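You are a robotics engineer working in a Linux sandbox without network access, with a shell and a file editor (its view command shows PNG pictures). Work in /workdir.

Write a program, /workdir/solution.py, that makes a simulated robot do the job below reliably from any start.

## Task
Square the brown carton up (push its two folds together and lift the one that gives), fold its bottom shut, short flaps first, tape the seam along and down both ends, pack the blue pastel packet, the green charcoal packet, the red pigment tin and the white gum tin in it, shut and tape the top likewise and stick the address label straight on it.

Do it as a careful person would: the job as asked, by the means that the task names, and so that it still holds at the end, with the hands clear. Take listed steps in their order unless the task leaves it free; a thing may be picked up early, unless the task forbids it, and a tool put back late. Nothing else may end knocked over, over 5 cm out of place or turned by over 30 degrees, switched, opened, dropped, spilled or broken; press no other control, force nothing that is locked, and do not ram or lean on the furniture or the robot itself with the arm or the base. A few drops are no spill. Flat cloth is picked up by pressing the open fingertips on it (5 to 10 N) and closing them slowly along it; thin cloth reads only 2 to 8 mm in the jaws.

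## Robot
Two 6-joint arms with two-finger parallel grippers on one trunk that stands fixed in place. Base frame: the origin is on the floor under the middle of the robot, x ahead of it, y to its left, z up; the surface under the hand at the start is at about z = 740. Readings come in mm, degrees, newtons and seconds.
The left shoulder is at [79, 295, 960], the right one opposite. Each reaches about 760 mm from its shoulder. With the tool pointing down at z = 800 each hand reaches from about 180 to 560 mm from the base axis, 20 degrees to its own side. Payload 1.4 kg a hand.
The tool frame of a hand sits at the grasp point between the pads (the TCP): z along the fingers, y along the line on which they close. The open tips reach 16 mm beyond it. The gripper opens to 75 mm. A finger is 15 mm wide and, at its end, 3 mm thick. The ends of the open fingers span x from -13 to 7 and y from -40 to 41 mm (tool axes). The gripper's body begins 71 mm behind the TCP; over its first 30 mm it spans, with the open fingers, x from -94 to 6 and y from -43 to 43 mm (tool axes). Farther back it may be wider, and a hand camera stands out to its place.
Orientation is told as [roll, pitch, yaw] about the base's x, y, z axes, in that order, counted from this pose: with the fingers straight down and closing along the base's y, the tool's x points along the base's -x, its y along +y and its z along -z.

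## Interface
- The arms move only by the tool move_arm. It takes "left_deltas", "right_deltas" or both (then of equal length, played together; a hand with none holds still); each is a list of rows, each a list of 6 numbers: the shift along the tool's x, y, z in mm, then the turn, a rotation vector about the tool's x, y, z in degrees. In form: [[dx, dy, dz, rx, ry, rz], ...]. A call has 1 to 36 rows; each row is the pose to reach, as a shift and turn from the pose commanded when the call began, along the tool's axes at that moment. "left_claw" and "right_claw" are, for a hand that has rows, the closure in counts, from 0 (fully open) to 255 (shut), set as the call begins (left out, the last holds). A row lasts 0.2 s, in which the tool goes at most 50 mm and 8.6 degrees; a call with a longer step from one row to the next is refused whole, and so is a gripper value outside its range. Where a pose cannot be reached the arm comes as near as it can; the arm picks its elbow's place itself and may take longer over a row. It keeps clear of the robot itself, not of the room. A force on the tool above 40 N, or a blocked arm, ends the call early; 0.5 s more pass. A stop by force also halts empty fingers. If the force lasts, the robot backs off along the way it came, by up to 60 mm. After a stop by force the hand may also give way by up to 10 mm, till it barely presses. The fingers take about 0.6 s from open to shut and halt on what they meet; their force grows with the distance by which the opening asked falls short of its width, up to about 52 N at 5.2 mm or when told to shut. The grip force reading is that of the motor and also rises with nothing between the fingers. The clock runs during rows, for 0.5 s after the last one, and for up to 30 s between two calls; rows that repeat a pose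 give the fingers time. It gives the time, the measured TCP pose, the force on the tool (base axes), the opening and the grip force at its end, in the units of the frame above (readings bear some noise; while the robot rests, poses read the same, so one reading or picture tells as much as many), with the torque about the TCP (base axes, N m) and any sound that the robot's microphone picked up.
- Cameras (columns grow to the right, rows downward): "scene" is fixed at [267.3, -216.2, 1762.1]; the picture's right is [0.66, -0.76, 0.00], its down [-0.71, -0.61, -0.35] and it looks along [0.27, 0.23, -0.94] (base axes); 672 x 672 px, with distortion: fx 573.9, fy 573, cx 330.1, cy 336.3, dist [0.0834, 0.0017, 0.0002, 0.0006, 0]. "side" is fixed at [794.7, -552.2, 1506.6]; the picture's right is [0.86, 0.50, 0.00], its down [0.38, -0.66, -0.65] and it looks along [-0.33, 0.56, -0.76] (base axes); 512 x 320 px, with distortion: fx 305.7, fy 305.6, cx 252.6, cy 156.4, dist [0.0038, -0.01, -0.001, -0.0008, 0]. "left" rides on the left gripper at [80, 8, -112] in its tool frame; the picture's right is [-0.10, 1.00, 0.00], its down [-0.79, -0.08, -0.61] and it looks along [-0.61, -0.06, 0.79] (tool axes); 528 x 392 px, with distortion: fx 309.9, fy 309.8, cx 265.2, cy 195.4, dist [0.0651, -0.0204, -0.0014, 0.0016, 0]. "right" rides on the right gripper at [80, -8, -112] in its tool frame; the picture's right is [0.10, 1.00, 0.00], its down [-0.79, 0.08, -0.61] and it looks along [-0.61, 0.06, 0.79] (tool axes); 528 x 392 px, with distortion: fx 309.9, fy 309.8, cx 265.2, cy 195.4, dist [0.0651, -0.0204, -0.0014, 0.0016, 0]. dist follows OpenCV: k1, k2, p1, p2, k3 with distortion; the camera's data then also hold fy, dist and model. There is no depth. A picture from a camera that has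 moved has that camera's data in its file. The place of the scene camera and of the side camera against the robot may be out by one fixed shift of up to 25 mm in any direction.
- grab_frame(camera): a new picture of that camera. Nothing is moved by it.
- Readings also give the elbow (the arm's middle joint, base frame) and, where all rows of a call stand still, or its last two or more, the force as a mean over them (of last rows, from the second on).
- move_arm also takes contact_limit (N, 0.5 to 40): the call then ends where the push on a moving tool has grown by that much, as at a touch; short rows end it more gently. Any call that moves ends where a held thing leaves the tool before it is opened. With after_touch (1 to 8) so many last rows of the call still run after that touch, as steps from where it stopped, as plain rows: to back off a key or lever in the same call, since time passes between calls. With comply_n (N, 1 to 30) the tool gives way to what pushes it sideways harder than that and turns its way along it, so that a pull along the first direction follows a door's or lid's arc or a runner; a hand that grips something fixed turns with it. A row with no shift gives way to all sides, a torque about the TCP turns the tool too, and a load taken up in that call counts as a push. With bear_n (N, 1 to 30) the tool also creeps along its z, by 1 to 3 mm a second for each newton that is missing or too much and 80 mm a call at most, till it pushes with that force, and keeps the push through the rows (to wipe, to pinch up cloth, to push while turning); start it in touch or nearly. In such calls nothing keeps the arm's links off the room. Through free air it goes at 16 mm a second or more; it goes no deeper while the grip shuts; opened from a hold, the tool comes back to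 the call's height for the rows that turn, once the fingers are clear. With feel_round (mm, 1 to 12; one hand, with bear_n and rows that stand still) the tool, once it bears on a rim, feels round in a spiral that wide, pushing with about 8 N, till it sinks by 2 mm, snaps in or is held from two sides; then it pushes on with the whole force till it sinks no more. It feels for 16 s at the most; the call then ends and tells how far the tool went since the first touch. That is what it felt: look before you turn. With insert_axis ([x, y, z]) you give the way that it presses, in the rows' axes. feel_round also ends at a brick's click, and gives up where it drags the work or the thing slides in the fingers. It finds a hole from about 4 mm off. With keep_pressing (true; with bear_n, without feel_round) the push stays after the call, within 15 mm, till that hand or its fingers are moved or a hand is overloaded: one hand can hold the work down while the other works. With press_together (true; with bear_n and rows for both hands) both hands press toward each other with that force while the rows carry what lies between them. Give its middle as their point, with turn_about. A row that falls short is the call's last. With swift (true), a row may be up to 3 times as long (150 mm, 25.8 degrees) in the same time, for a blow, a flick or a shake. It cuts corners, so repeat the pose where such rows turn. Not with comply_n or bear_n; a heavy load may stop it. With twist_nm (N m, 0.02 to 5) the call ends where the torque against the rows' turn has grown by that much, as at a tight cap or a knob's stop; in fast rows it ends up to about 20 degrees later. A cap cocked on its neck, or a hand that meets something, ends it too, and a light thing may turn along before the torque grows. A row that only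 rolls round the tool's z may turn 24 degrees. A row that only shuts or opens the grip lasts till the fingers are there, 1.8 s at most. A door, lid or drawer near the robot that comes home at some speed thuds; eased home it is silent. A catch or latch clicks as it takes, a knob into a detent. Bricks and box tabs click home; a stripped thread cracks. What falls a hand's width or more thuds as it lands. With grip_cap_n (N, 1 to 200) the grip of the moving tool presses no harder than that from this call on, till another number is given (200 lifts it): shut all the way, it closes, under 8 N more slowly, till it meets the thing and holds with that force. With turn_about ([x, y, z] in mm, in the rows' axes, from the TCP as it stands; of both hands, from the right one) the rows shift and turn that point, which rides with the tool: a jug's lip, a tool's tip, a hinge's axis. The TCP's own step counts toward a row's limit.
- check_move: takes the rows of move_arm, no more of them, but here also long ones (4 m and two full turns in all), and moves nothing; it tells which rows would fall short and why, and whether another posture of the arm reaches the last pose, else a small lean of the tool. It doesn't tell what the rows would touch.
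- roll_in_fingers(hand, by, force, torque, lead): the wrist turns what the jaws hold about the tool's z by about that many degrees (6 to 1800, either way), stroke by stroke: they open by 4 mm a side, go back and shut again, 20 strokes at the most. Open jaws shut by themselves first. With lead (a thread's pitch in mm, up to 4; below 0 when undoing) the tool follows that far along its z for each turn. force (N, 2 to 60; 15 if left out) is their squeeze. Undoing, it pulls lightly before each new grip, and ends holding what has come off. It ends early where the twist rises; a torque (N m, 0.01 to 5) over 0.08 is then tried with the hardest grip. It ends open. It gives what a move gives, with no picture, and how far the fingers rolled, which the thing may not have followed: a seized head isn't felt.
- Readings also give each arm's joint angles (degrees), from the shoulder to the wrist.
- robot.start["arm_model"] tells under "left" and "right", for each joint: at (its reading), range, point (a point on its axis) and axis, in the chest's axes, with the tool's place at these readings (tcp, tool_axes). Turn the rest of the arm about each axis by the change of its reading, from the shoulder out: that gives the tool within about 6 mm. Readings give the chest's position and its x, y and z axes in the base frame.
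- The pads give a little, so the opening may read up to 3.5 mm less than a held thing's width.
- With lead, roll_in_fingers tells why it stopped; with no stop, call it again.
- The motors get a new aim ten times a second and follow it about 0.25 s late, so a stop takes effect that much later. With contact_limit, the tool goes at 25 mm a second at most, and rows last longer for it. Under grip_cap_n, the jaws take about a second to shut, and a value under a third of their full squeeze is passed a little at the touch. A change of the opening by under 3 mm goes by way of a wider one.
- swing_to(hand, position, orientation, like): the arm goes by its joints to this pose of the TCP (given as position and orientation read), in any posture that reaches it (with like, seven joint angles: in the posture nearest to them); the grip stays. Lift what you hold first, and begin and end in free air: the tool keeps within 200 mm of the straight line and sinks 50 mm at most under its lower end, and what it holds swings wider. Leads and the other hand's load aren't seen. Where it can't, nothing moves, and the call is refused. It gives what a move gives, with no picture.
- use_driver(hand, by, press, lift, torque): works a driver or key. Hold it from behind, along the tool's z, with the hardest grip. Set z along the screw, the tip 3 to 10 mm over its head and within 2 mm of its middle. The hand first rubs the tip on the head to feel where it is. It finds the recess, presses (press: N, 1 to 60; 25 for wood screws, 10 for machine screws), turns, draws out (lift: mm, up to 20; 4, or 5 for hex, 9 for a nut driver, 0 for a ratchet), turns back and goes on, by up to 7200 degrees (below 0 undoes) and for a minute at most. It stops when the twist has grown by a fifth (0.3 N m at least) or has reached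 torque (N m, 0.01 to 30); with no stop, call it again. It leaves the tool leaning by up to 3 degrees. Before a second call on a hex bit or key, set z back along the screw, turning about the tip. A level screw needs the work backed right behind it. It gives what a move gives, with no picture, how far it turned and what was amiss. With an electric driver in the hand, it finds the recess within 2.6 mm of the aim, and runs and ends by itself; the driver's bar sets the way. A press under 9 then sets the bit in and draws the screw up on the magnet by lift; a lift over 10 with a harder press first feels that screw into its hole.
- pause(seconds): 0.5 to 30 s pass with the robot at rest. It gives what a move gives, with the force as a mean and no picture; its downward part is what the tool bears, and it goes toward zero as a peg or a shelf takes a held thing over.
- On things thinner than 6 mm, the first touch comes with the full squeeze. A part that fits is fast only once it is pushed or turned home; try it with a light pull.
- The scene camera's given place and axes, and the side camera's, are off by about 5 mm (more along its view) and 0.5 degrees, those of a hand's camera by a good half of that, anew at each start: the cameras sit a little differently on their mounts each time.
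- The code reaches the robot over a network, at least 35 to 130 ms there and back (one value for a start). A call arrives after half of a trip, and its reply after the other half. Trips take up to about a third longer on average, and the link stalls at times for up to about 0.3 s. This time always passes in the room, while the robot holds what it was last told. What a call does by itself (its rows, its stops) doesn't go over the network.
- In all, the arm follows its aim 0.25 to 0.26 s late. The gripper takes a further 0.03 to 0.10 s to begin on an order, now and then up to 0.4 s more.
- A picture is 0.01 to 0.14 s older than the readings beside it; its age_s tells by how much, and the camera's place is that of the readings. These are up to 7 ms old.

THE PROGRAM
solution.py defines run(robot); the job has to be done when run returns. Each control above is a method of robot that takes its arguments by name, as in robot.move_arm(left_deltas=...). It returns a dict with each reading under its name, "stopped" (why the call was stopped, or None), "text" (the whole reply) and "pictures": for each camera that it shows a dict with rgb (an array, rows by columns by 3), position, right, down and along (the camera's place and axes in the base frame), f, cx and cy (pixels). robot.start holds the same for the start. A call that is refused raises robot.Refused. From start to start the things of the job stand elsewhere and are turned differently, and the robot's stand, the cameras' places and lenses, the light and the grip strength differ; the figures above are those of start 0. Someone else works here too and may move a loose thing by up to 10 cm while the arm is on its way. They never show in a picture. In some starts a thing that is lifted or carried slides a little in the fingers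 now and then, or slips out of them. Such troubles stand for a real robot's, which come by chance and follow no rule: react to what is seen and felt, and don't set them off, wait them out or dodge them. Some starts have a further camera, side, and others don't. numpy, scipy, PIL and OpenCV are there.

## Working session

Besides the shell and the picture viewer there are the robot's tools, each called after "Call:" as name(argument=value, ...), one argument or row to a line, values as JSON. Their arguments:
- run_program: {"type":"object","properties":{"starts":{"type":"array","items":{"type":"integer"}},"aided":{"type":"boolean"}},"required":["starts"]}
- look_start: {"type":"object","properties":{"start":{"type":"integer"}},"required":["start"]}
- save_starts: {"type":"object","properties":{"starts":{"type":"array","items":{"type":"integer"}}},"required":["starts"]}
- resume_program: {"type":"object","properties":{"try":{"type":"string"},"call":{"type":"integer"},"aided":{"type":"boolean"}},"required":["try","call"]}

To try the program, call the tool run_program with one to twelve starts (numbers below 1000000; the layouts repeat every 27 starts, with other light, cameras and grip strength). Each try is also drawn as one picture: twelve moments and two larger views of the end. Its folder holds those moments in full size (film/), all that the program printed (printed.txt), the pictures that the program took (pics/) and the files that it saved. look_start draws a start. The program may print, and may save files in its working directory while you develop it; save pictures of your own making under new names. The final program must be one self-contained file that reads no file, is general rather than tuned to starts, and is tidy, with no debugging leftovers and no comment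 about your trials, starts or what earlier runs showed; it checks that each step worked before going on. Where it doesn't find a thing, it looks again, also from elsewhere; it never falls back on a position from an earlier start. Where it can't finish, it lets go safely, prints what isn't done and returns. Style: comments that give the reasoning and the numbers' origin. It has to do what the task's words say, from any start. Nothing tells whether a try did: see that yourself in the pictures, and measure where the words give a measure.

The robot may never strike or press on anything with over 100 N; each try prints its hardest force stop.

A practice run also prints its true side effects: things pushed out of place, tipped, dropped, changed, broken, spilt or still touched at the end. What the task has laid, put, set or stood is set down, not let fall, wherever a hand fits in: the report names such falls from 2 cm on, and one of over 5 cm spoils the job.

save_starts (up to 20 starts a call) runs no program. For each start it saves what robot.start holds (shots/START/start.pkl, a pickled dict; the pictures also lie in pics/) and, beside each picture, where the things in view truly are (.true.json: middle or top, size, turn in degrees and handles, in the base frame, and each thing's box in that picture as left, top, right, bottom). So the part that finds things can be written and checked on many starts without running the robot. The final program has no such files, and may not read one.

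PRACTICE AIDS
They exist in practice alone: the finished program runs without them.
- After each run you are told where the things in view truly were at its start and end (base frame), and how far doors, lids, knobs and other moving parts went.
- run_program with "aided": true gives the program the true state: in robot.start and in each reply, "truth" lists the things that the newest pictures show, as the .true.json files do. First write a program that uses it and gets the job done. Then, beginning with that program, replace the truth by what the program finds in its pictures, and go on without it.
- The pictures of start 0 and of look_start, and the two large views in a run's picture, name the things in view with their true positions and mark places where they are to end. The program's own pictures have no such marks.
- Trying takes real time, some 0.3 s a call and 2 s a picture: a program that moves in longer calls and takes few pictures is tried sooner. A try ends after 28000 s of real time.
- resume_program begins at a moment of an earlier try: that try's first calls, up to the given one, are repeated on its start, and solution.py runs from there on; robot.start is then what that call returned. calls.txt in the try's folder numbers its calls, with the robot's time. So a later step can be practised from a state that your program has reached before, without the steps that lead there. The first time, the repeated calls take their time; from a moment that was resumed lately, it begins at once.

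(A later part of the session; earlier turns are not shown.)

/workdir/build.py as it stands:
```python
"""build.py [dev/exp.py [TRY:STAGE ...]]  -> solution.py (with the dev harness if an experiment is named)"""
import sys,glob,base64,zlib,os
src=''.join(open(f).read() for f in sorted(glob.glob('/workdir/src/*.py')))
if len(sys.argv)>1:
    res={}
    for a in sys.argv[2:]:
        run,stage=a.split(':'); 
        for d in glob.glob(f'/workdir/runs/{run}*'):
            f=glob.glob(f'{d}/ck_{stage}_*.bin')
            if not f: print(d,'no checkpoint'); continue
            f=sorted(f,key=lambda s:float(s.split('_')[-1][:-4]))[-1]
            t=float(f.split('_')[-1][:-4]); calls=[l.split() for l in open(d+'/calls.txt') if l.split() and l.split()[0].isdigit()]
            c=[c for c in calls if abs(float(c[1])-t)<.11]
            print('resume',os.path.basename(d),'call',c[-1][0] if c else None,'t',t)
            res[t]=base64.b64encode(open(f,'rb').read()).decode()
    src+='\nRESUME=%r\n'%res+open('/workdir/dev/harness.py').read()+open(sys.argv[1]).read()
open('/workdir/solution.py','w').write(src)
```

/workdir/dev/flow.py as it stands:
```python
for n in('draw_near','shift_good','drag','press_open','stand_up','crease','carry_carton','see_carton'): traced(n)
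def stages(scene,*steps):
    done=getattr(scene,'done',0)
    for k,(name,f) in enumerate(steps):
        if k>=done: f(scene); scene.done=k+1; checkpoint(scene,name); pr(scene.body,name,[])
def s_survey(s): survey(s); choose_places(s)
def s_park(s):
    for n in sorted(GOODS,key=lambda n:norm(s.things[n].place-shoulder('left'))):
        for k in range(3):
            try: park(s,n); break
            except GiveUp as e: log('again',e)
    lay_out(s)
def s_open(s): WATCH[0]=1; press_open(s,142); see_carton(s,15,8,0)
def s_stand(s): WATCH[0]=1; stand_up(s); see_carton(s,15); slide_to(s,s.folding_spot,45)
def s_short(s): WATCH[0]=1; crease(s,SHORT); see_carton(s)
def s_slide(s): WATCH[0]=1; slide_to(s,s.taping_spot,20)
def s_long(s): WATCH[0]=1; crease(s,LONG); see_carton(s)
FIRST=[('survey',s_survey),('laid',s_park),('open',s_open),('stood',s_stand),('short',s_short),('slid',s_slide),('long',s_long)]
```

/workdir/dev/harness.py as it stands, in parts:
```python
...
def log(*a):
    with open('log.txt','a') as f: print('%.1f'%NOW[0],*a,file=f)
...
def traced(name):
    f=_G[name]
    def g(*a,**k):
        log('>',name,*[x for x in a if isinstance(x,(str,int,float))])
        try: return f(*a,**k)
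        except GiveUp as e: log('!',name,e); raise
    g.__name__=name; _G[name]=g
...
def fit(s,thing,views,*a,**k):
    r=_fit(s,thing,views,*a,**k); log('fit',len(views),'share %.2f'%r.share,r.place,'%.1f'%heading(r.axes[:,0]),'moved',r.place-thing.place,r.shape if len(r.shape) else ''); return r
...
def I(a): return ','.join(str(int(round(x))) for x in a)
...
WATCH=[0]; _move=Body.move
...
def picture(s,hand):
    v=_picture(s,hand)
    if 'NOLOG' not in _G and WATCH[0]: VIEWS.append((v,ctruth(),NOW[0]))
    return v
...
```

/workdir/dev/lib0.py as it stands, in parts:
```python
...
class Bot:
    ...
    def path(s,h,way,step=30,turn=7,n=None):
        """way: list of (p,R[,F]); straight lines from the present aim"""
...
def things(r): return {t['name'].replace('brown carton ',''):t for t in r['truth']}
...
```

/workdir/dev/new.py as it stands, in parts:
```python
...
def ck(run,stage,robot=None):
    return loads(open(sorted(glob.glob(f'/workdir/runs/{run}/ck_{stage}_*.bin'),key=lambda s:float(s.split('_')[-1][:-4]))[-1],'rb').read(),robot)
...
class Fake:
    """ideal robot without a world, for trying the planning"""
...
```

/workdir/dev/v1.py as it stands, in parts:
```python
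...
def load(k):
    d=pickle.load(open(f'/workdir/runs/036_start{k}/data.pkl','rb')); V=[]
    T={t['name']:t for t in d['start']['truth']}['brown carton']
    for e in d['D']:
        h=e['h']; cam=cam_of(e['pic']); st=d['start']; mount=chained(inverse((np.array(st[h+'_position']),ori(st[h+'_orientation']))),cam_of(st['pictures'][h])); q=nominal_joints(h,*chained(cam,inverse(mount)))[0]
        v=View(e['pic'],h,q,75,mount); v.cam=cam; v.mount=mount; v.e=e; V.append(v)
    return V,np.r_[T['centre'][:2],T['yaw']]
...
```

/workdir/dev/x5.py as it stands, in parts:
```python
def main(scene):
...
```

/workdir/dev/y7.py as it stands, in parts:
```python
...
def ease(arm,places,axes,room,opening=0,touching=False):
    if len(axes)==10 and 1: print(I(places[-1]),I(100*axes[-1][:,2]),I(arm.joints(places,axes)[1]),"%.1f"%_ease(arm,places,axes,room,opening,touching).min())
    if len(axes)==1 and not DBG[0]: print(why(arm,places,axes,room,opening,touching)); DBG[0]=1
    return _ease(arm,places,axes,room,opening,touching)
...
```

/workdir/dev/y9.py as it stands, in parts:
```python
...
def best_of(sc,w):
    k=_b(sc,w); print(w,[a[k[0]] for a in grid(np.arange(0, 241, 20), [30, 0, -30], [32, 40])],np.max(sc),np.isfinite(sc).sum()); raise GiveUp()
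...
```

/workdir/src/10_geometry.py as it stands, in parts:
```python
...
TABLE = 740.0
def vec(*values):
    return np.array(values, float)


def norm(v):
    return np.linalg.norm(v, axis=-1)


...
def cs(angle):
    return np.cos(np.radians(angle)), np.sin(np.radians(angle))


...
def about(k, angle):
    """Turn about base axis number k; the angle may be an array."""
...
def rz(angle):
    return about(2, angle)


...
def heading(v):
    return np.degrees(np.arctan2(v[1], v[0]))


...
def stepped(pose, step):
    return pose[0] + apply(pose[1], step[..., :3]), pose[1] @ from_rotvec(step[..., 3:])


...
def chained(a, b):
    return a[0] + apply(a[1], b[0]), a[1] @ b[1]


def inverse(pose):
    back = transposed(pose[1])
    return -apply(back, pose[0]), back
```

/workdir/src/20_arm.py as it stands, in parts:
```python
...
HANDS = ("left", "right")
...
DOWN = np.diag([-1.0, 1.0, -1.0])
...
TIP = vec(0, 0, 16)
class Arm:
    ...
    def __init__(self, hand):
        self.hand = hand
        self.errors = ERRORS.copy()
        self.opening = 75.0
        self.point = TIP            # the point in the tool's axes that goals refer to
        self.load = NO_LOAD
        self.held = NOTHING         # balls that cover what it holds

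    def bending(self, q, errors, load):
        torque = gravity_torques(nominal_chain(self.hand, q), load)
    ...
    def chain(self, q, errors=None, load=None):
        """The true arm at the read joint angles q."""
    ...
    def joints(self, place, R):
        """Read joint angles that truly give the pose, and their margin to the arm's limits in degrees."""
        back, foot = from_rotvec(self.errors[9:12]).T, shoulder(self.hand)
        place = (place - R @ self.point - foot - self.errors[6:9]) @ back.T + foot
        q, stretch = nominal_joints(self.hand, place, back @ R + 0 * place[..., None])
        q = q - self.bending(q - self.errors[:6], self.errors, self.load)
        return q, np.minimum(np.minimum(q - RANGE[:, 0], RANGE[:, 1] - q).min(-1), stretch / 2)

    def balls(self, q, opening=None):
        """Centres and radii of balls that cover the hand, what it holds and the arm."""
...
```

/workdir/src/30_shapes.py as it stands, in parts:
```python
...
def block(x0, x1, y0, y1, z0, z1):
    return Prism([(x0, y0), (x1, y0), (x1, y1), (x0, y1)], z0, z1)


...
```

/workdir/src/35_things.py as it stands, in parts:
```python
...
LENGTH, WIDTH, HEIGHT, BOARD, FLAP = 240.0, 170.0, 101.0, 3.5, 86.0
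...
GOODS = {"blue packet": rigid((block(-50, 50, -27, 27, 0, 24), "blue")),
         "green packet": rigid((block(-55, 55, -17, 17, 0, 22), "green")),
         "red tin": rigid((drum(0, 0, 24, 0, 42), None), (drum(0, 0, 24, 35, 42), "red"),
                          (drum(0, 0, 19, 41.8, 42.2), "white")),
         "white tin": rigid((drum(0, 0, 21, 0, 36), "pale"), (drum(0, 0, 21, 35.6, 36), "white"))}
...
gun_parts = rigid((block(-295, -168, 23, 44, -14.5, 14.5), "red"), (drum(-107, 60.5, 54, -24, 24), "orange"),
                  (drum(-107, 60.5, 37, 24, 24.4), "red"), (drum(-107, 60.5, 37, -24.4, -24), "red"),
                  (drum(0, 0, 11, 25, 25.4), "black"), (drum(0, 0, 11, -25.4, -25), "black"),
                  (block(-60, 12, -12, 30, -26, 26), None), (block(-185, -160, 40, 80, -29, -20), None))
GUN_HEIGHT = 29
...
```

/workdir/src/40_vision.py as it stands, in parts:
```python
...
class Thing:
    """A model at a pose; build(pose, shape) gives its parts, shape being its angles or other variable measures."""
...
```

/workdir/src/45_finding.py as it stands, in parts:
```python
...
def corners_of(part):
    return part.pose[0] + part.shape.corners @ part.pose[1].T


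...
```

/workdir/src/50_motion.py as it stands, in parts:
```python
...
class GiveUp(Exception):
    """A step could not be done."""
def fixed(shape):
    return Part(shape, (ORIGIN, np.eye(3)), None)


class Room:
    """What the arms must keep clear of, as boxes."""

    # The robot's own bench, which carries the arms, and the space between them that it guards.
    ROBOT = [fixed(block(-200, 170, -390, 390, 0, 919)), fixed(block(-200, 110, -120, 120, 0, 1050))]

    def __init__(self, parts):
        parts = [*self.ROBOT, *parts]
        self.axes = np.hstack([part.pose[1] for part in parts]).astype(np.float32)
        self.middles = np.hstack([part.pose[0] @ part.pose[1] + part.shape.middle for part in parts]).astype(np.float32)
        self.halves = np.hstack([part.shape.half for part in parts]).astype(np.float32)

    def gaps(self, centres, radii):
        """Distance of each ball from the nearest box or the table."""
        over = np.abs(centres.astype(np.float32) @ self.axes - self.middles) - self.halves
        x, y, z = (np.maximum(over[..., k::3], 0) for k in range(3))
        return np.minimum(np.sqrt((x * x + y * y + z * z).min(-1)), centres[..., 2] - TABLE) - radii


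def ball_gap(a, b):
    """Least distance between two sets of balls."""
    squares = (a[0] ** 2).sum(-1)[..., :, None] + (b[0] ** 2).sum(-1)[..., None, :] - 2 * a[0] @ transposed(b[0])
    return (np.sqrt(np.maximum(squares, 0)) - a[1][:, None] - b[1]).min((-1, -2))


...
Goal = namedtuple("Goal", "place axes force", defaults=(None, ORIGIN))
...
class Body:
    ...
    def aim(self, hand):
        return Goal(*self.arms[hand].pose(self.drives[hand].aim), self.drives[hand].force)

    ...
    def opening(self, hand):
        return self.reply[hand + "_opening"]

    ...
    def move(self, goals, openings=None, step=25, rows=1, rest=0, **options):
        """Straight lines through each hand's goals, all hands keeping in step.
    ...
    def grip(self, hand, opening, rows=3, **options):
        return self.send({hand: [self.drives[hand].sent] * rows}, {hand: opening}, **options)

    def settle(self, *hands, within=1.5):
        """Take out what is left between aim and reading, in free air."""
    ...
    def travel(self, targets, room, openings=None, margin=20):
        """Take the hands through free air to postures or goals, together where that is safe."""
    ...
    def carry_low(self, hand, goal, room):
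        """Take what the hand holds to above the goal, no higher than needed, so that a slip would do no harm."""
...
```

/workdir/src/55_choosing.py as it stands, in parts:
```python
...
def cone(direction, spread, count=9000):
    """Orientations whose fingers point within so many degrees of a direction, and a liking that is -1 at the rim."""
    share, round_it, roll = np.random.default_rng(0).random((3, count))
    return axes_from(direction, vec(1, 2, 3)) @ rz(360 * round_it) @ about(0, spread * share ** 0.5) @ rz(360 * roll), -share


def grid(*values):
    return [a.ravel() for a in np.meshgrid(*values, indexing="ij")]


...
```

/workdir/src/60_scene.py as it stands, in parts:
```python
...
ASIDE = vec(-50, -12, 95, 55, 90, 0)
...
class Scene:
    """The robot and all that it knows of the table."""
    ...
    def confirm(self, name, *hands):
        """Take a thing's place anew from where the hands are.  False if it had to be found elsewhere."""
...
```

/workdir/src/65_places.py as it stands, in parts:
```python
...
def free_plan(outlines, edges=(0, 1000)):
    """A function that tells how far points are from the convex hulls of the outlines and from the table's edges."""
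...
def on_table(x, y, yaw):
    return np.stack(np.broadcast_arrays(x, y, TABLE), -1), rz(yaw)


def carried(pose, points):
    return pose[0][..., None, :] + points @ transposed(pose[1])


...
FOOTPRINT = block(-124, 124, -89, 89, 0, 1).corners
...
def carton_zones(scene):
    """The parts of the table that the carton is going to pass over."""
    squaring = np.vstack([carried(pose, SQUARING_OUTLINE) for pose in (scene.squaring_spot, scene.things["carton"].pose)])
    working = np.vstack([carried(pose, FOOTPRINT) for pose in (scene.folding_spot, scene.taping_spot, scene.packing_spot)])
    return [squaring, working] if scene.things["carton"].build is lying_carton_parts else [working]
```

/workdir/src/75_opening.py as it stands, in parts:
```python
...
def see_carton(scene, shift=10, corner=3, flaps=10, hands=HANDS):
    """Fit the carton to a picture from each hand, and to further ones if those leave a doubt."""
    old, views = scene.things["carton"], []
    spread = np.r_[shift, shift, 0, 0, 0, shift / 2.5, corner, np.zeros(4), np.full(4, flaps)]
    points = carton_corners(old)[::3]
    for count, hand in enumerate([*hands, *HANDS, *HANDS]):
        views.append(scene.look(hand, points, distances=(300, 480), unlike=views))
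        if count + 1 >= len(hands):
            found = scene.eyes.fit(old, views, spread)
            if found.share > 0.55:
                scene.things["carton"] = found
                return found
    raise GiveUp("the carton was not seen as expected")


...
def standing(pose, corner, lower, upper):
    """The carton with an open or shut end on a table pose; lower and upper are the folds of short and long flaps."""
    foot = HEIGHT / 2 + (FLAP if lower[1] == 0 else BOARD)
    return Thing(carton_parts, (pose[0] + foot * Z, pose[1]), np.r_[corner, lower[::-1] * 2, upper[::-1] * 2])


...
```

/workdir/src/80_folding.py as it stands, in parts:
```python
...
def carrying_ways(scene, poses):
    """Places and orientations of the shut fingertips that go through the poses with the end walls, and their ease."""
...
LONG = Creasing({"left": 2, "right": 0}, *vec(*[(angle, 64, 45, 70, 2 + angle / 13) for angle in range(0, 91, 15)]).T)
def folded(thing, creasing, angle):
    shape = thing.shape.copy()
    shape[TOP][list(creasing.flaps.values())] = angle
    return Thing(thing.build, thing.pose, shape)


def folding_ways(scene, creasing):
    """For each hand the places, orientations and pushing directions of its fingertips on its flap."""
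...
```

```bash
cd /workdir && cat > dev/lay.py <<'E'
exec(open('/workdir/dev/new.py').read())
L=pickle.load(open('dev/layouts.pkl','rb')); OUT={}
for k in range(27):
    T={}
    for kk in (k,k+27):
      if os.path.exists(f'shots/{kk}'):
        for f in glob.glob(f'shots/{kk}/**/*.true.json',recursive=True):
            d=json.load(open(f)); d=d if isinstance(d,list) else d.get('things',d)
            for t in d:
                if isinstance(t,dict): T.setdefault(t['name'],t)
    g,f,c=T.get('red tape gun'),T.get('label feeder'),T.get('brown carton')
    if k==0: print(list(T),g,f)
    s=lambda t:'%d,%d/%d'%(t['centre'][0],t['centre'][1],t['yaw']) if t else '-'
    print(k,int(L[k]['edges'][0]),s(g),s(f),s(c))
E
python dev/lay.py 2>&1 | cut -c1-400; ls shots/0 shots/0/pics; head -c 400 shots/0/pics/*scene.true.json
```

```text
['brown carton', 'blue pastel packet', 'brown carton inside', 'green charcoal packet', 'red pigment tin', 'white gum tin', 'address label', 'brown carton front bottom flap', 'brown carton back bottom flap', 'brown carton left bottom flap', 'brown carton back wall', 'brown carton left wall', 'brown carton front top flap', 'brown carton left top flap', 'brown carton back top flap', 'label feeder', '
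0 282 - 670,210/-85 450,-11/-94
1 306 - - -
2 326 - 667,181/-104 508,-55/-80
3 262 - - 459,-98/-93
4 142 424,-536/10 - 355,-145/-89
5 386 - - 515,-101/-89
6 282 - 646,155/-90 455,-65/-90
7 234 424,-486/10 596,155/-90 405,-65/-90
8 294 - - 446,-180/-78
9 206 474,-586/10 - 407,-191/-63
10 266 - - 474,-148/-106
11 326 - - 470,-51/-75
12 266 - - 408,-218/-54
13 186 - - 323,-86/-71
14 262 - - 493,-124/-90
15 330 - - 503,-73/-83
16 270 - 646,205/-90 455,-15/-90
17 258 - - 455,-165/-90
18 318 - - 506,-244/-97
19 318 - - 505,-165/-90
20 298 - - 484,-85/-100
21 214 - - 345,-164/-57
22 266 - - 454,-134/-66
23 282 - - 380,-234/-79
24 342 - - 422,-66/-76
25 154 - - 407,-102/-97
26 294 - - 404,-208/-67
shots/0:
pics
start.pkl

shots/0/pics:
000_left.json
000_left.png
000_left.true.json
000_right.json
000_right.png
000_right.true.json
000_scene.json
000_scene.png
000_scene.true.json
000_side.json
000_side.png
000_side.true.json
{"time_s": 0.0, "things": [{"name": "brown carton", "centre": [450.0, -11.0, 742.0], "size": [240.0, 101.0, 4.0], "yaw": -94.0, "tilt": 0, "foot_top_z": [740.0, 743.0]}, {"name": "blue pastel packet", "centre": [522.0, 183.0, 752.0], "size": [100.0, 54.0, 24.0], "yaw": 84.0, "tilt": 0, "foot_top_z": [740.0, 764.0], "box": [237, 263, 294, 319]}, {"name": "brown carton inside", "top": [405.0, -9.0, 
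```

```bash
cd /workdir && cat dev/e18.py | cut -c1-260; echo ------; cat dev/e19.py | cut -c1-260 | head -30; cat src/00_head.py
```

```text
def main(b):
    c,u=frame(b); f=np.cross(Z,u); h='left'
    d=rz(-55)@u; R=tool(-cs(55)[0]*Z+cs(55)[1]*d,rz(30)@-d); P=c+15*u+55*f+52*Z
    p,R0=b.aim(h); GP=(gun_pts()-PG)@RG
    L=b.path(h,[(p+20*Z-20*u,R0),(p+45*Z-55*u+40*f,R0),(c-100*u+140*f+100*Z,R),(P+45*f+45*Z,R),(P+20*Z,R)])
    print([round(clearance(b.kin,{'left':q,'right':b.q('right')},(0,0),GP)) for q,_ in L])
    b.play({h:L},{h:255}); b.play({h:b.path(h,[(P,R,-12*Z)],n=4)}); pr(b,'held'); b.pic('left'); b.pic('side')
    cu=(c,u)
    gungo(b,-75,65,20,[0,0,-5],'top4',n=6,cu=cu)
    gungo(b,-105,65,45,[0,0,-4],'top5',n=6,cu=cu)
    gungo(b,-140,68,60,[0,0,0],'off',n=6,cu=cu)
    gungo(b,-143,35,70,[0,0,0],'down1',cu=cu)
    gungo(b,-136,35,70,[0,0,0],'touch',cu=cu)
    for F,dz in((1,30),(2,25),(3,20),(4,15),(5,10),(5,0)): gungo(b,-136,dz,70,[F,0,0],'F%d'%F)
    for phi in(62,55,48,42,36,30):
        gungo(b,-136,0,phi,[2,0,0],'phi%d'%phi)
        if b.r.get('heard')=='snap': break
    gungo(b,-170,0,50,[0,0,0],'away'); b.pic('side')
    b.go(h,P+30*Z+30*f); b.go(h,c-100*u+160*f+100*Z,claw=0)
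    b.go('right',c-180*u+100*Z,gun(u,10)); b.go('right',np.array([420,-330,990.]),gun(rz(-30)@u,0))
    view(b,'left',c-300*u+130*Z+60*f,c-120*u+20*Z)
------
def main(b):
    put_gun(b,np.array([437,-528,766.]),rz(27)@RG)
    c,u=frame(b); f=rz(52)@X
    b.go('right',np.array([380,-400,930.]))
    flip(b,c,u,np.array([400,-70,0.]),np.cross(f,Z)); b.pic('side')
"""Make up, pack, tape and label a carton with two soft arms and their hand cameras."""
import re
from collections import namedtuple

import cv2
import numpy as np
from scipy.linalg import block_diag
from scipy.spatial.distance import cdist
from scipy.spatial.transform import Rotation
```

```bash
cd /workdir && cat dev/e17.py dev/e16.py | cut -c1-260 | head -50; grep -n "def gungo" -A7 dev/*.py | cut -c1-240 | head -12
```

```text
def main(b):
    c,u=frame(b)
    for dz in(35,30,25,20,15,10,5,0): gungo(b,-130,dz+6,68,[0,0,0],'push',n=3,pic='left' if dz in(20,0) else None)
    gungo(b,-150,0,68,[0,0,0],'away',pic='left')
def main(b):
    c,u=frame(b); f=np.cross(Z,u); h='right'; B=np.array([u,f,Z])
    b.go(h,c-180*u+100*Z,gun(u,10)); b.go(h,np.array([450,-300,990.]),gun(rz(-30)@u,0))
    b.pic('side')
    view(b,'left',c-230*u+170*Z+60*f,c-70*u+40*Z)
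    view(b,'left',c-100*u+260*Z+30*f,c+0*u+50*Z)
    view(b,'left',c-60*u+200*Z+30*f,c+100*u+50*Z)
dev/tr.py:20:def gungo(b,du,dz,phi,F,tag,n=4,pic=None,df=0,cu=None):
dev/tr.py-21-    h='right'
dev/tr.py-22-    if cu is None: c,R=carton_truth(b.r); u=unit(R[:,0]*[1,1,0])
dev/tr.py-23-    else: c,u=cu
dev/tr.py-24-    f=np.cross(Z,u); B=np.array([u,f,Z])
dev/tr.py-25-    e=gun_truth(b)[0]-b.pose(h)[0] if 'red tape gun' in things(b.r) else 0
dev/tr.py-26-    b.play({h:b.path(h,[(c+du*u+dz*Z+df*f-e,gun(u,phi),np.array(F)@B)],n=n)}); heard=b.r.get('heard')
dev/tr.py-27-    if pic: b.pic(pic)
```

```bash
cd /workdir && sed -n '/def gun_truth/,/^def gungo/p' dev/tr.py | head -8; python - <<'E'
import re
p='/workdir/src/50_motion.py'; s=open(p).read()
s=s.replace('''    # The robot's own bench, which carries the arms, and the space between them that it guards.
    ROBOT = [fixed(block(-200, 170, -390, 390, 0, 919)), fixed(block(-200, 110, -120, 120, 0, 1050))]

    def __init__(self, parts):
        parts = [*self.ROBOT, *parts]
''','''    # The robot's own bench, which carries the arms, and the space over it that the robot guards:
    # with room to spare, and as closely as check_move shows it.
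    BENCH = fixed(block(-200, 170, -390, 390, 0, 919))
    WIDE_GUARD = [fixed(block(-200, 110, -120, 120, 0, 1050))]
    CLOSE_GUARD = [fixed(block(-200, 10, -150, 150, 0, 1150)), fixed(block(5, 115, 245, 355, 0, 1030))]

    def __init__(self, parts, guard=WIDE_GUARD):
        parts = [self.BENCH, *guard, *parts]
''')
open(p,'w').write(s)
p='/workdir/src/20_arm.py'; s=open(p).read()
s=s.replace('''        self.opening = 75.0
        self.point = TIP            # the point in the tool's axes that goals refer to
''','''        self.opening = 75.0
        self.empty()

    def empty(self):
        self.point = TIP            # the point in the tool's axes that goals refer to
''')
open(p,'w').write(s)
p='/workdir/src/00_head.py'; s=open(p).read()
s=s.replace("from collections import namedtuple\n","from collections import namedtuple\nfrom copy import copy\n")
open(p,'w').write(s)
p='/workdir/src/75_opening.py'; s=open(p).read()
s=s.replace("found.share > 0.55","found.share > 0.5")
open(p,'w').write(s)
E
cat > src/85_gun.py <<'E'


# ---------------------------------------------------------------- handling the tape gun

# The gun's weight and its centre of gravity, and balls that cover its handle, roll and nose.
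GUN_LOAD = 3.9, vec(-130, 48, 0)
GUN_BALLS = vec(*[(x, 33.5, 0, 19) for x in (-280, -250, -220)],
                *[(-107 + 36 * c, 60.5 + 36 * s, z, 20) for c, s in zip(*cs(np.arange(0, 360, 45))) for z in (-8, 8)],
                *[(x, y, z, 15) for x, y in ((0, 0), (-25, 15), (-50, 10)) for z in (-14, 14)])
HANDLE, GUN_JAWS = 21, 62
# Poses of the fingertips on the handle, as near to the roll as they fit.  The wrist can only hold the gun nose down
# with the camera toward the nose; where the gun is kept, it can mostly only take it the other way round.
TAPING_GRASP = vec(-190, 33.5, -18.5), about(1, -8) @ np.diag([1.0, -1, -1])
SHIFTING_GRASPS = [(vec(-200 - max(0, 22 - lean), 33.5, -18), about(1, -lean) @ DOWN) for lean in range(0, 56, 5)]


def holding_gun(arm, grasp):
    """The arm with the gun in its fingers; from now on its goals are those of the roller."""
    place, axes = inverse(grasp)
    own = place + TIP, axes
    arm.point, arm.opening = own[0], HANDLE
    arm.load = GUN_LOAD[0], carried(own, GUN_LOAD[1])[0]
    arm.held = np.c_[carried(own, GUN_BALLS[:, :3]), GUN_BALLS[:, 3]]
    return arm


def gun_ease(scene, poses, grasp):
    """How well the empty right hand comes down to a grasp of the gun, lying at each of the poses."""
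    places, axes = chained(poses, grasp)
    return np.min([ease(scene.body.arms["right"], places + up * Z, axes, scene.room("gun"), GUN_JAWS) for up in (0, 70)], 0)


def take_gun(scene, grasp):
    body = scene.body
    place, axes = chained(scene.things["gun"].pose, grasp)
    body.travel({"right": Goal(place + 70 * Z, axes)}, scene.room(), {"right": GUN_JAWS})
    if not scene.confirm("gun", "right"):
        raise GiveUp("the gun was no longer in its place")
    gun = scene.things["gun"]
    place, axes = chained(gun.pose, grasp)
    body.move({"right": Goal(place + 45 * Z, axes)}, rows=2)
    body.settle("right")
    body.move({"right": Goal(place)}, step=9)
    body.grip("right", 0, rows=5, grip_cap_n=200)
    holding_gun(body.arms["right"], grasp)
    body.move({"right": Goal(gun.place + 14 * Z)}, step=5)
    check_gun(body)


def check_gun(body):
    if abs(body.opening("right") - HANDLE) > 5:
        raise GiveUp("the gun is not in the fingers")


def put_gun(scene, pose, grasp):
    """Lower the gun from just above a pose on the table, and let it go."""
    body, axes = scene.body, pose[1] @ grasp[1]
    body.move({"right": Goal(pose[0] + 14 * Z, axes)}, step=12)
    body.settle("right")
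    body.move({"right": Goal(pose[0], axes, -GUN_LOAD[0] * Z * 0)}, step=5)
    check_gun(body)
    body.arms["right"].empty()
    body.move({"right": body.aim("right")}, rows=3)
    body.grip("right", GUN_JAWS)
    scene.things["gun"] = Thing(gun_parts, pose)
    body.move({"right": Goal(body.aim("right").place + 70 * Z)}, step=14)
    scene.confirm("gun", "right")


def shift_gun(scene, poses, merit):
    """Move the gun, barely clear of the table, to the best of the poses that one grasp serves."""
    here = scene.things["gun"].pose
    scores = [merit + gun_ease(scene, poses, grasp) + gun_ease(scene, (here[0][None], here[1][None]), grasp)
              for grasp in SHIFTING_GRASPS]
    g, k = best_of(scores, "move the gun")
    grasp, pose = SHIFTING_GRASPS[g], (poses[0][k], poses[1][k])
    take_gun(scene, grasp)
    scene.body.carry_low("right", Goal(pose[0], pose[1] @ grasp[1]), scene.room("gun"))
    put_gun(scene, pose, grasp)


def ready_gun(scene):
    """Lay the gun beside the carton's way, turned so that it can be taken for taping."""
    middles, axes = on_table(*grid(np.arange(240, 600, 12.0), np.arange(-660, -300, 12.0), np.arange(0, 100, 6.0)))
    poses = middles - axes @ GUN_LOAD[1] + GUN_HEIGHT * Z, axes
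    centres, radii = carried(poses, GUN_BALLS[:, :3]), GUN_BALLS[:, 3]
    from_things = (free_plan([corners_of(part) for part in scene.parts("gun")])(centres) - radii).min(-1)
    from_zones = (free_plan(carton_zones(scene))(centres) - radii).min(-1)
    # The handle may stick out over the table's edge.
    spare = np.min([(from_things - 20) / 20, (from_zones - 30) / 90, (middles[:, 0] - scene.edges[0] - 60) / 30], 0)
    able = np.flatnonzero(spare > 0)
    merit = 2 * spare[able].clip(max=1) + 2 * gun_ease(scene, (poses[0][able], axes[able]), TAPING_GRASP)
    merit -= norm(poses[0][able] - scene.things["gun"].place) / 400
    best = np.argsort(-merit)[:300]
    shift_gun(scene, (poses[0][able[best]], axes[able[best]]), merit[best])
E
cat > src/87_taping.py <<'E'


# ---------------------------------------------------------------- taping

NOSE_DOWN = np.array([-Z, X, -Y]).T
# The roller's way round the carton: its place along the seam and over the carton's middle, the lean of the gun's
# handle toward the left end, and its push along the seam and up.  It has a radius of 12 mm and lays the tape where it
# presses with over 3 N.  It cannot climb, so it does not press while it rounds the first edge.
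RollerKey = namedtuple("RollerKey", "along height lean push lift")
FIRST_HALF = [RollerKey(*key) for key in ((160, 12, -20, 0, 0), (140, 7, -20, 0, 0), (135.5, 6, -20, -5, 0),
                                          (135.5, 54, -15, -5, 1), (134, 66, -13, -2.5, 1), (124, 72, -10, -1.5, 0),
                                          (110, 66, -5, -1.5, -6.5), (-20, 66, 0, -1.5, -6.5))]
SECOND_HALF = [RollerKey(*key) for key in ((-75, 66, 20, -1.5, -6), (-105, 66, 33, -1.5, -5), (-128, 68, 43, -1.5, 0),
                                           (-140, 62, 48, 0, 0), (-136, 46, 50, 4.5, -1), (-135.5, 6, 50, 4.5, -1))]
# Tipped back up, the gun brings its blade on to the tape.
CUT, CLEAR = RollerKey(-135.5, 6, 28, 3, 0), RollerKey(-165, 14, 42, 0, 0)
# Where the left fingertips hold the flaps down: astride the seam, and then on the far flap alone.
ON_SEAM, HOLDING_PUSH = vec(-80, 0, HEIGHT / 2 + BOARD), 12


def roller_goal(pose, key, grasp):
    """The right hand's goal for a key of the roller's way, with the carton at a pose."""
    place, axes = chained(pose, (vec(key.along, 0, key.height), about(1, -key.lean) @ NOSE_DOWN @ grasp[1]))
    return Goal(place, axes, pose[1] @ vec(key.push, 0, key.lift))


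def seam_holds(pose):
    return [chained(pose, (ON_SEAM, about(1, -lean) @ DOWN)) for lean in (36, 30, 42, 24, 50)]


def choose_taping_spot(scene, lower):
    """Where the right hand can lead the gun along the whole seam while the left one holds the carton."""
    x, y, yaw = grid(np.arange(370, 540, 10.0), np.arange(-170, 20, 15.0), np.arange(-62, -25, 4.0))
    spots, arms = on_table(x, y, yaw), scene.body.arms
    poses, others = standing(spots, 90, lower, (90, 90)).pose, scene.parts("carton", "gun", *GOODS)
    gunner, room = holding_gun(copy(arms["right"]), TAPING_GRASP), Room(others, Room.CLOSE_GUARD)
    rolling = np.min([ease(gunner, *roller_goal(poses, key, TAPING_GRASP)[:2], room, HANDLE)
                      for key in (*FIRST_HALF[::3], FIRST_HALF[-1], *SECOND_HALF[::2], SECOND_HALF[-1], CUT, CLEAR)], 0)
    holding = np.max([ease(arms["left"], *hold, Room(others), 75) for hold in seam_holds(poses)], 0)
    outline = carried(spots, FOOTPRINT)
    spare = np.minimum(free_plan([corners_of(part) for part in others])(outline).min(-1) - 30,
                       outline[..., 0].min(-1) - scene.edges[0] + 30)
    # Near the middle, both hands also reach the long flaps and the end walls well.
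    liking = -((x - 420) / 130) ** 2 - ((y + 70) / 80) ** 2 - ((yaw + 40) / 22) ** 2
    k = best_of(2 * rolling + holding + np.minimum(spare, 0) / 8 + liking, "tape the carton")
    return spots[0][k], spots[1][k]
E
cat > dev/g7.py <<'E'
__name__='x'; exec(open('/workdir/dev/y4.py').read())
def synth(e,card,feeder,gun=None):
    s=Scene(Fake(0)); s.edges=(e,450)
    s.things['card']=Thing(card_parts,on_table(e+card[0],card[1],card[2])); s.things['feeder']=Thing(feeder_parts,on_table(e+feeder[0],feeder[1],feeder[2]))
    gun=gun or (390,-580); s.things['gun']=Thing(gun_parts,(vec(e+gun[0],gun[1],TABLE+29),rz(10))); return s
if len(sys.argv)>1:
 for e in(190,230,290,368):
  for card,fd in(((422,-150,-90),(340,150,-90)),((430,-330,-85),(370,-30,-110))):
    s=synth(e,card,fd); o='%d %s'%(e,card[1])
    for lower in((0,0),(90,90)):
        try:
            t=time.time(); sp=choose_taping_spot(s,lower); t=time.time()-t; c=s.things['carton']=standing(sp,90,lower,(100,0))
            g=holding_gun(copy(s.body.arms['right']),TAPING_GRASP); K=FIRST_HALF+SECOND_HALF+[CUT,CLEAR]
            q,m=g.joints(*map(np.array,zip(*[roller_goal(c.pose,k,TAPING_GRASP)[:2] for k in K]))); gp=Room(s.parts('carton','gun'),Room.CLOSE_GUARD).gaps(*g.balls(q)).min(-1)
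            o+=' | %s/%d m %d@%d gap %d@%d %.1fs'%(I(sp[0][:2]),heading(sp[1][:,0]),m.min(),m.argmin(),gp.min(),gp.argmin(),t)
            folding_ways(s,LONG); o+=' carry %.1f'%carrying_ways(s,[c.pose])[1]
        except GiveUp as x: o+=' | '+str(x)
    print(o)
E
python dev/g7.py 1
```

```text
def gun_truth(b):
    g=things(b.r)['red tape gun']; cc=np.array(g['centre']); d=unit(np.array(g['handles'][0])-cc)
    Rr=b.pose('right')[1]@RG.T
    n=Rr[:,2].copy(); n[2]=0; n=unit(n)*np.sin(np.radians(g['tilt']))+Z*np.cos(np.radians(g['tilt']))
    R=Rot.align_vectors([d,n],[unit([-93.4,-17,0]),Z],weights=[10,1])[0].as_matrix()
    return cc+R@[141.5,-50.5,0],R,rvec(Rr.T@R)
CAM={'left':(np.array([80,8,-112.]),np.array([[-.10,1,0],[-.79,-.08,-.61],[-.61,-.06,.79]]).T),'right':(np.array([80,-8,-112.]),np.array([[.10,1,0],[-.79,.08,-.61],[-.61,.06,.79]]).T)}
def view(b,h,eye,at,up=10):
190 -150 | 420,-65/-50 m 23@7 gap 25@13 0.6s carry -0.3 | 440,-95/-62 m 26@7 gap 26@15 0.6s carry -0.2
190 -330 | 420,-95/-50 m 18@8 gap 25@13 0.6s carry -0.4 | 440,-95/-62 m 26@7 gap 26@15 0.6s carry -0.2
230 -150 | 440,-65/-42 m 22@8 gap 26@13 0.6s carry -0.5 | 470,-65/-50 m 33@13 gap 31@13 0.6s carry -0.5
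230 -330 | 430,-95/-46 m 17@8 gap 24@13 0.6s carry -0.5 | 460,-80/-54 m 33@7 gap 29@15 0.6s carry -0.4
290 -150 | 440,-65/-42 m 22@8 gap 26@13 0.6s carry -0.5 | 480,-65/-42 m 27@13 gap 25@13 0.7s carry -0.7
290 -330 | 430,-80/-46 m 20@8 gap 25@13 0.6s carry -0.4 | 470,-95/-46 m 26@13 gap 25@13 0.6s carry -0.5
368 -150 | 490,-65/-42 m 17@0 gap 48@13 0.6s carry -0.6 | 490,-65/-42 m 27@13 gap 31@13 0.6s carry -0.7
368 -330 | 490,-65/-42 m 17@0 gap 48@13 0.6s carry -0.6 | 490,-65/-42 m 27@13 gap 31@13 0.7s carry -0.7
```

```bash
cd /workdir && sed -i 's/enumerate(\[\*hands, \*HANDS, \*HANDS\])/enumerate(3 * hands)/' src/75_opening.py && sed -i 's/Goal(pose\[0\], axes, -GUN_LOAD\[0\] \* Z \* 0)/Goal(pose[0], axes)/' src/85_gun.py && cat >> src/85_gun.py <<'E'


def fetch_gun(scene):
    """Take the gun in the grasp for taping, and lift it."""
    for _ in range(3):
        place, axes = scene.things["gun"].pose
        if gun_ease(scene, (place[None], axes[None]), TAPING_GRASP)[0] > -0.7:
            take_gun(scene, TAPING_GRASP)
            return scene.body.move({"right": Goal(scene.things["gun"].place + 70 * Z)}, step=12)
        ready_gun(scene)
    raise GiveUp("the gun could not be laid ready")


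def slipped(slip):
    """The taping grasp after the handle has slid along and down in the pads, and turned between them."""
    pads = chained(TAPING_GRASP, (-TIP, np.eye(3)))
    return chained(stepped(pads, vec(slip[0], 0, slip[1], slip[2], slip[3], 0)), (TIP, np.eye(3)))


def held_gun_parts(pose, slip):
    return gun_parts(chained(pose, inverse(slipped(slip))), ())


def true_grasp(scene):
    """How the gun sits in the fingers, as the hand's own camera shows it.  Its weight may have turned it."""
    arm = scene.body.arms["right"]
    tips = chained(arm.chain(scene.body.q("right")), (TIP, np.eye(3)))
    found = scene.eyes.fit(Thing(held_gun_parts, tips, np.zeros(4)), [scene.picture("right")], np.r_[np.zeros(6), 4, 3, 1.5, 6])
    return slipped(found.shape)
E
cat >> src/87_taping.py <<'E'


def side_hold(scene, grasp):
    """The goal at which the shut left fingertips press on the far flap, well clear of the gun's further way."""
    left, right, pose = *scene.body.arms.values(), scene.things["carton"].pose
    gunners = [right.balls(right.joints(*roller_goal(pose, key, grasp)[:2])[0]) for key in (FIRST_HALF[-1], *SECOND_HALF, CUT)]
    axes, liking = cone(-Z, 70, 3000)
    places = carried(pose, vec(*[(along, 58, ON_SEAM[2]) for along in (-10, 30, 70)]))
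    scores = np.array([ease(left, place, axes, scene.room(), touching=True) + liking / 2 for place in places])
    for place, score in zip(places, scores):
        able = np.isfinite(score)
        balls = left.balls(left.joints(place, axes[able])[0], 0)
        gaps = np.min([ball_gap(balls, gunner) for gunner in gunners], 0)
        score[able] += np.where(gaps > 5, np.minimum(gaps / 20, 1.5), -np.inf)
    i, k = best_of(scores, "hold the carton beside the gun")
    return Goal(places[i], axes[k], -HOLDING_PUSH * Z)


def tape_seam(scene):
    """Run tape up the right end, along the seam and down the left end, and cut it."""
    body, arm = scene.body, scene.body.arms["right"]
    fetch_gun(scene)
    resting_place = scene.things.pop("gun").pose

    def roller(*keys):
        return [roller_goal(scene.things["carton"].pose, key, grasp) for key in keys]

    grasp = TAPING_GRASP
    body.travel({"right": roller(RollerKey(215, 40, -10, 0, 0))[0]}, scene.room())
    check_gun(body)
    grasp = true_grasp(scene)
    holding_gun(arm, grasp)
    carton = see_carton(scene, hands=("left", "left"))

    holds = seam_holds(carton.pose)
    place, axes = holds[best_of([ease(body.arms["left"], place[None], axes[None], scene.room("carton"), 75)[0]
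                                 for place, axes in holds], "hold the seam")[0]]
    body.travel({"left": Goal(place + 80 * Z, axes)}, scene.room(), {"left": 75})
    body.settle("left")
    body.move({"left": [Goal(place + 42 * Z), Goal(place + 20 * Z, None, -5 * Z), Goal(place, None, -HOLDING_PUSH * Z)]}, rows=3)
    scene.things["carton"] = folded(carton, LONG, 90)

    body.move({"right": roller(FIRST_HALF[0])}, step=15)
    body.settle("right")
    body.heard.clear()
    for key in FIRST_HALF[1:]:
        body.move({"right": roller(key)}, step=10, rows=4)

    hold = side_hold(scene, grasp)
    body.move({"left": [Goal(place + 5 * Z), Goal(place + 40 * Z)]}, rows=2)
    body.travel({"left": Goal(hold.place + 25 * Z, hold.axes)}, scene.room(), {"left": 0})
    body.move({"left": [Goal(hold.place + 4 * Z), hold]}, rows=3)
    for key in (*SECOND_HALF, CUT):
        body.move({"right": roller(key)}, step=10, rows=4)
    body.move({"right": roller(CLEAR)}, step=10)
    body.move({"left": [Goal(hold.place + 4 * Z), Goal(hold.place + 40 * Z)]}, rows=2)
    body.travel({"left": ASIDE, "right": Goal(resting_place[0] + 70 * Z, resting_place[1] @ grasp[1])}, scene.room())
    put_gun(scene, resting_place, grasp)
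E
cat >> dev/flow.py <<'E'
for n in('ready_gun','take_gun','put_gun','tape_seam','side_hold','true_grasp'): traced(n)
def gtruth(body):
    g=TRUTH.get('red tape gun'); arm=body.arms['right']
    if not g or g['t']<NOW[0]-.5 or len(arm.held)!=len(GUN_BALLS): return ''
    c=arm.chain(body.q('right')); p=body.pose('right')[0]; b=c.place+arm.held[:,:3]@c.axes.T
    R=Rotation.align_vectors(b-p,GUN_BALLS[:,:3])[0].as_matrix(); cc=np.array(g['centre']); hh=np.array(g['handles'][0])
    e1=cc-(p+R@[-141.5,50.5,0]); e2=hh-(p+R@[-234.9,33.5,0]); e=e1+(e1-e2)*1.5; return ' gunerr mid %s hdl %s roller %s tilt %d/%d'%(I(e1),I(e2),I(e),g['tilt'],np.degrees(np.arccos(R[2,2])))
_pr=pr
def pr(body,tag='',hands=HANDS,cam='scene'):
    _pr(body,tag,hands,cam); s=gtruth(body)
    if s and 'right' in hands: log('   ',s)
def s_ready(s): WATCH[0]=1; s.body.travel({'left':ASIDE},s.room()); ready_gun(s)
def s_tape(s): WATCH[0]=1; tape_seam(s)
E
cat > dev/x6.py <<'E'
exec(open('/workdir/dev/flow.py').read()) if 0 else None
E
cat > mk.sh <<'E'
#!/bin/bash
# mk.sh 'main body' [RUN:stage...]
b="$1"; shift; (cat dev/flow.py; printf 'def main(scene):\n    s=scene; %s\n' "$b") > dev/x.py; python build.py dev/x.py "$@"
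E
chmod +x mk.sh; ./mk.sh "stages(s,*FIRST,('ready',s_ready),('taped',s_tape))" 041:long
cat > dev/g8.py <<'E'
__name__='x'; exec(open('/workdir/dev/y4.py').read())
f=Fake(5); s=ck('041_start5','long',f)
for h in HANDS: f.cmd[h]=s.body.drives[h].sent
f.r=dict(s.body.reply); check_gun=lambda b:None; true_grasp=lambda s:TAPING_GRASP; see_carton=lambda s,**k:s.things['carton']
print(s.things['gun'].place,s.edges); t=time.time()
for n in('ready_gun','take_gun','put_gun','tape_seam','side_hold'): traced(n)
tape_seam(s); print(s.things['gun'].place,heading(s.things['gun'].axes[:,0]),f.t,time.time()-t)
E
python dev/g8.py
```

```text
resume 041_start5 call 248 t 402.6
[ 738.16 -511.55  769.  ] (np.float64(368.0), np.float64(554.0))
> tape_seam
> ready_gun
> take_gun
> put_gun
> take_gun
> side_hold
> put_gun
[ 700.58 -528.57  769.  ] 29.999999999999996 93.00000000000001 1.1229090690612793
```

Call:
resume_program(
  try="041_start5",
  call=248,
  aided=true,
)

```text
start 5: the program ran to its end; ended at 537 s after 112 calls; force stops 0; side effects: none; picture: runs/043_start5/film.png
truly, at the start (base frame, mm): brown carton middle [515.0, -101.0, 742.0], turned -89.0 degrees; blue pastel packet middle [484.0, 115.0, 752.0], turned 65.0 degrees; brown carton inside top [470.0, -102.0, 828.0], turned -89.0 degrees; green charcoal packet middle [400.0, 133.0, 751.0], turned 95.0 degrees; red pigment tin middle [655.0, 101.0, 761.0], turned -96.0 degrees; white gum tin middle [640.0, 170.0, 758.0], turned -20.0 degrees; address label middle [763.0, 154.0, 815.0], turned -55.0 degrees; brown carton left bottom flap middle [425.0, -67.0, 749.0], turned to 0.0 degrees (shut 90.0, open 0.0); brown carton front bottom flap middle [421.0, -102.0, 742.0],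 turned to 0.0 degrees (shut 90.0, open 0.0); brown carton back bottom flap middle [423.0, -272.0, 752.0], turned to 0.0 degrees (shut 90.0, open 0.0); brown carton left wall middle [515.0, -66.0, 749.0], turned to 2.0 degrees (shut 90.0, open 0.0); brown carton right bottom flap middle [427.0, -307.0, 745.0], turned to -0.0 degrees (shut 90.0, open 0.0); brown carton back wall middle [517.0, -271.0, 752.0], turned to 178.0 degrees (shut 90.0, open 0.0); brown carton right wall middle [517.0, -306.0, 745.0], turned to 2.0 degrees (shut 90.0, open 0.0); brown carton left top flap middle [604.0, -65.0, 749.0], turned to 0.0 degrees (shut 90.0, open 0.0); brown carton front top flap middle [609.0, -100.0, 742.0], turned to 0.0 degrees (shut 90.0, open 0.0)
truly, at the end (base frame, mm): brown carton middle [512.0, -121.0, 876.0], turned -95.0 degrees; blue pastel packet middle [479.0, 366.0, 752.0], turned 76.0 degrees; brown carton inside top [599.0, -129.0, 921.0], turned -95.0 degrees; green charcoal packet middle [452.0, 473.0, 751.0], turned -179.0 degrees; red pigment tin middle [444.0, 265.0, 761.0], turned -23.0 degrees; white gum tin middle [405.0, 405.0, 758.0], turned -19.0 degrees; address label middle [763.0, 154.0, 815.0], turned -55.0 degrees; red tape gun middle [543.0, -559.0, 769.0], turned 31.0 degrees; brown carton right wall middle [587.0, -253.0, 876.0], turned to 87.7 degrees (shut 90.0, open 0.0); brown carton right top flap middle [587.0, -253.0, 787.0], turned to 0.3 degrees (shut 90.0, open 0.0); brown carton right bottom flap middle [593.0, -211.0, 916.0], turned to 100.0 degrees (shut 90.0, open 0.0)
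truly, parts that move: brown carton left bottom flap turns from 90 (shut) to 0 (open) degrees: 0 at the start, 0 to 167.9 on the way, 101.4 at the end; brown carton front bottom flap turns from 90 (shut) to 0 (open) degrees: 0 at the start, 0 to 90.7 on the way, 53.3 at the end; brown carton back bottom flap turns from 90 (shut) to 0 (open) degrees: 0 at the start, -23.1 to 90.7 on the way, 53.3 at the end; brown carton left wall turns from 90 (shut) to 0 (open) degrees: 2 at the start, 2 to 92.2 on the way, 91.9 at the end; brown carton right bottom flap turns from 90 (shut) to 0 (open) degrees: -0 at the start, -0 to 167.6 on the way, 100 at the end; brown carton back wall turns from 90 (shut) to 0 (open) degrees: 178 at the start, 87.8 to 178 on the way, 92.3 at the end; brown carton right wall turns from 90 (shut) to 0 (open) degrees: 2 at the start, 2 to 92.2 on the way, 87.7 at the end; brown carton left top flap turns from 90 (shut) to 0 (open) degrees: 0 at the start, 0 to 1 on the way, 0.9 at the end
```

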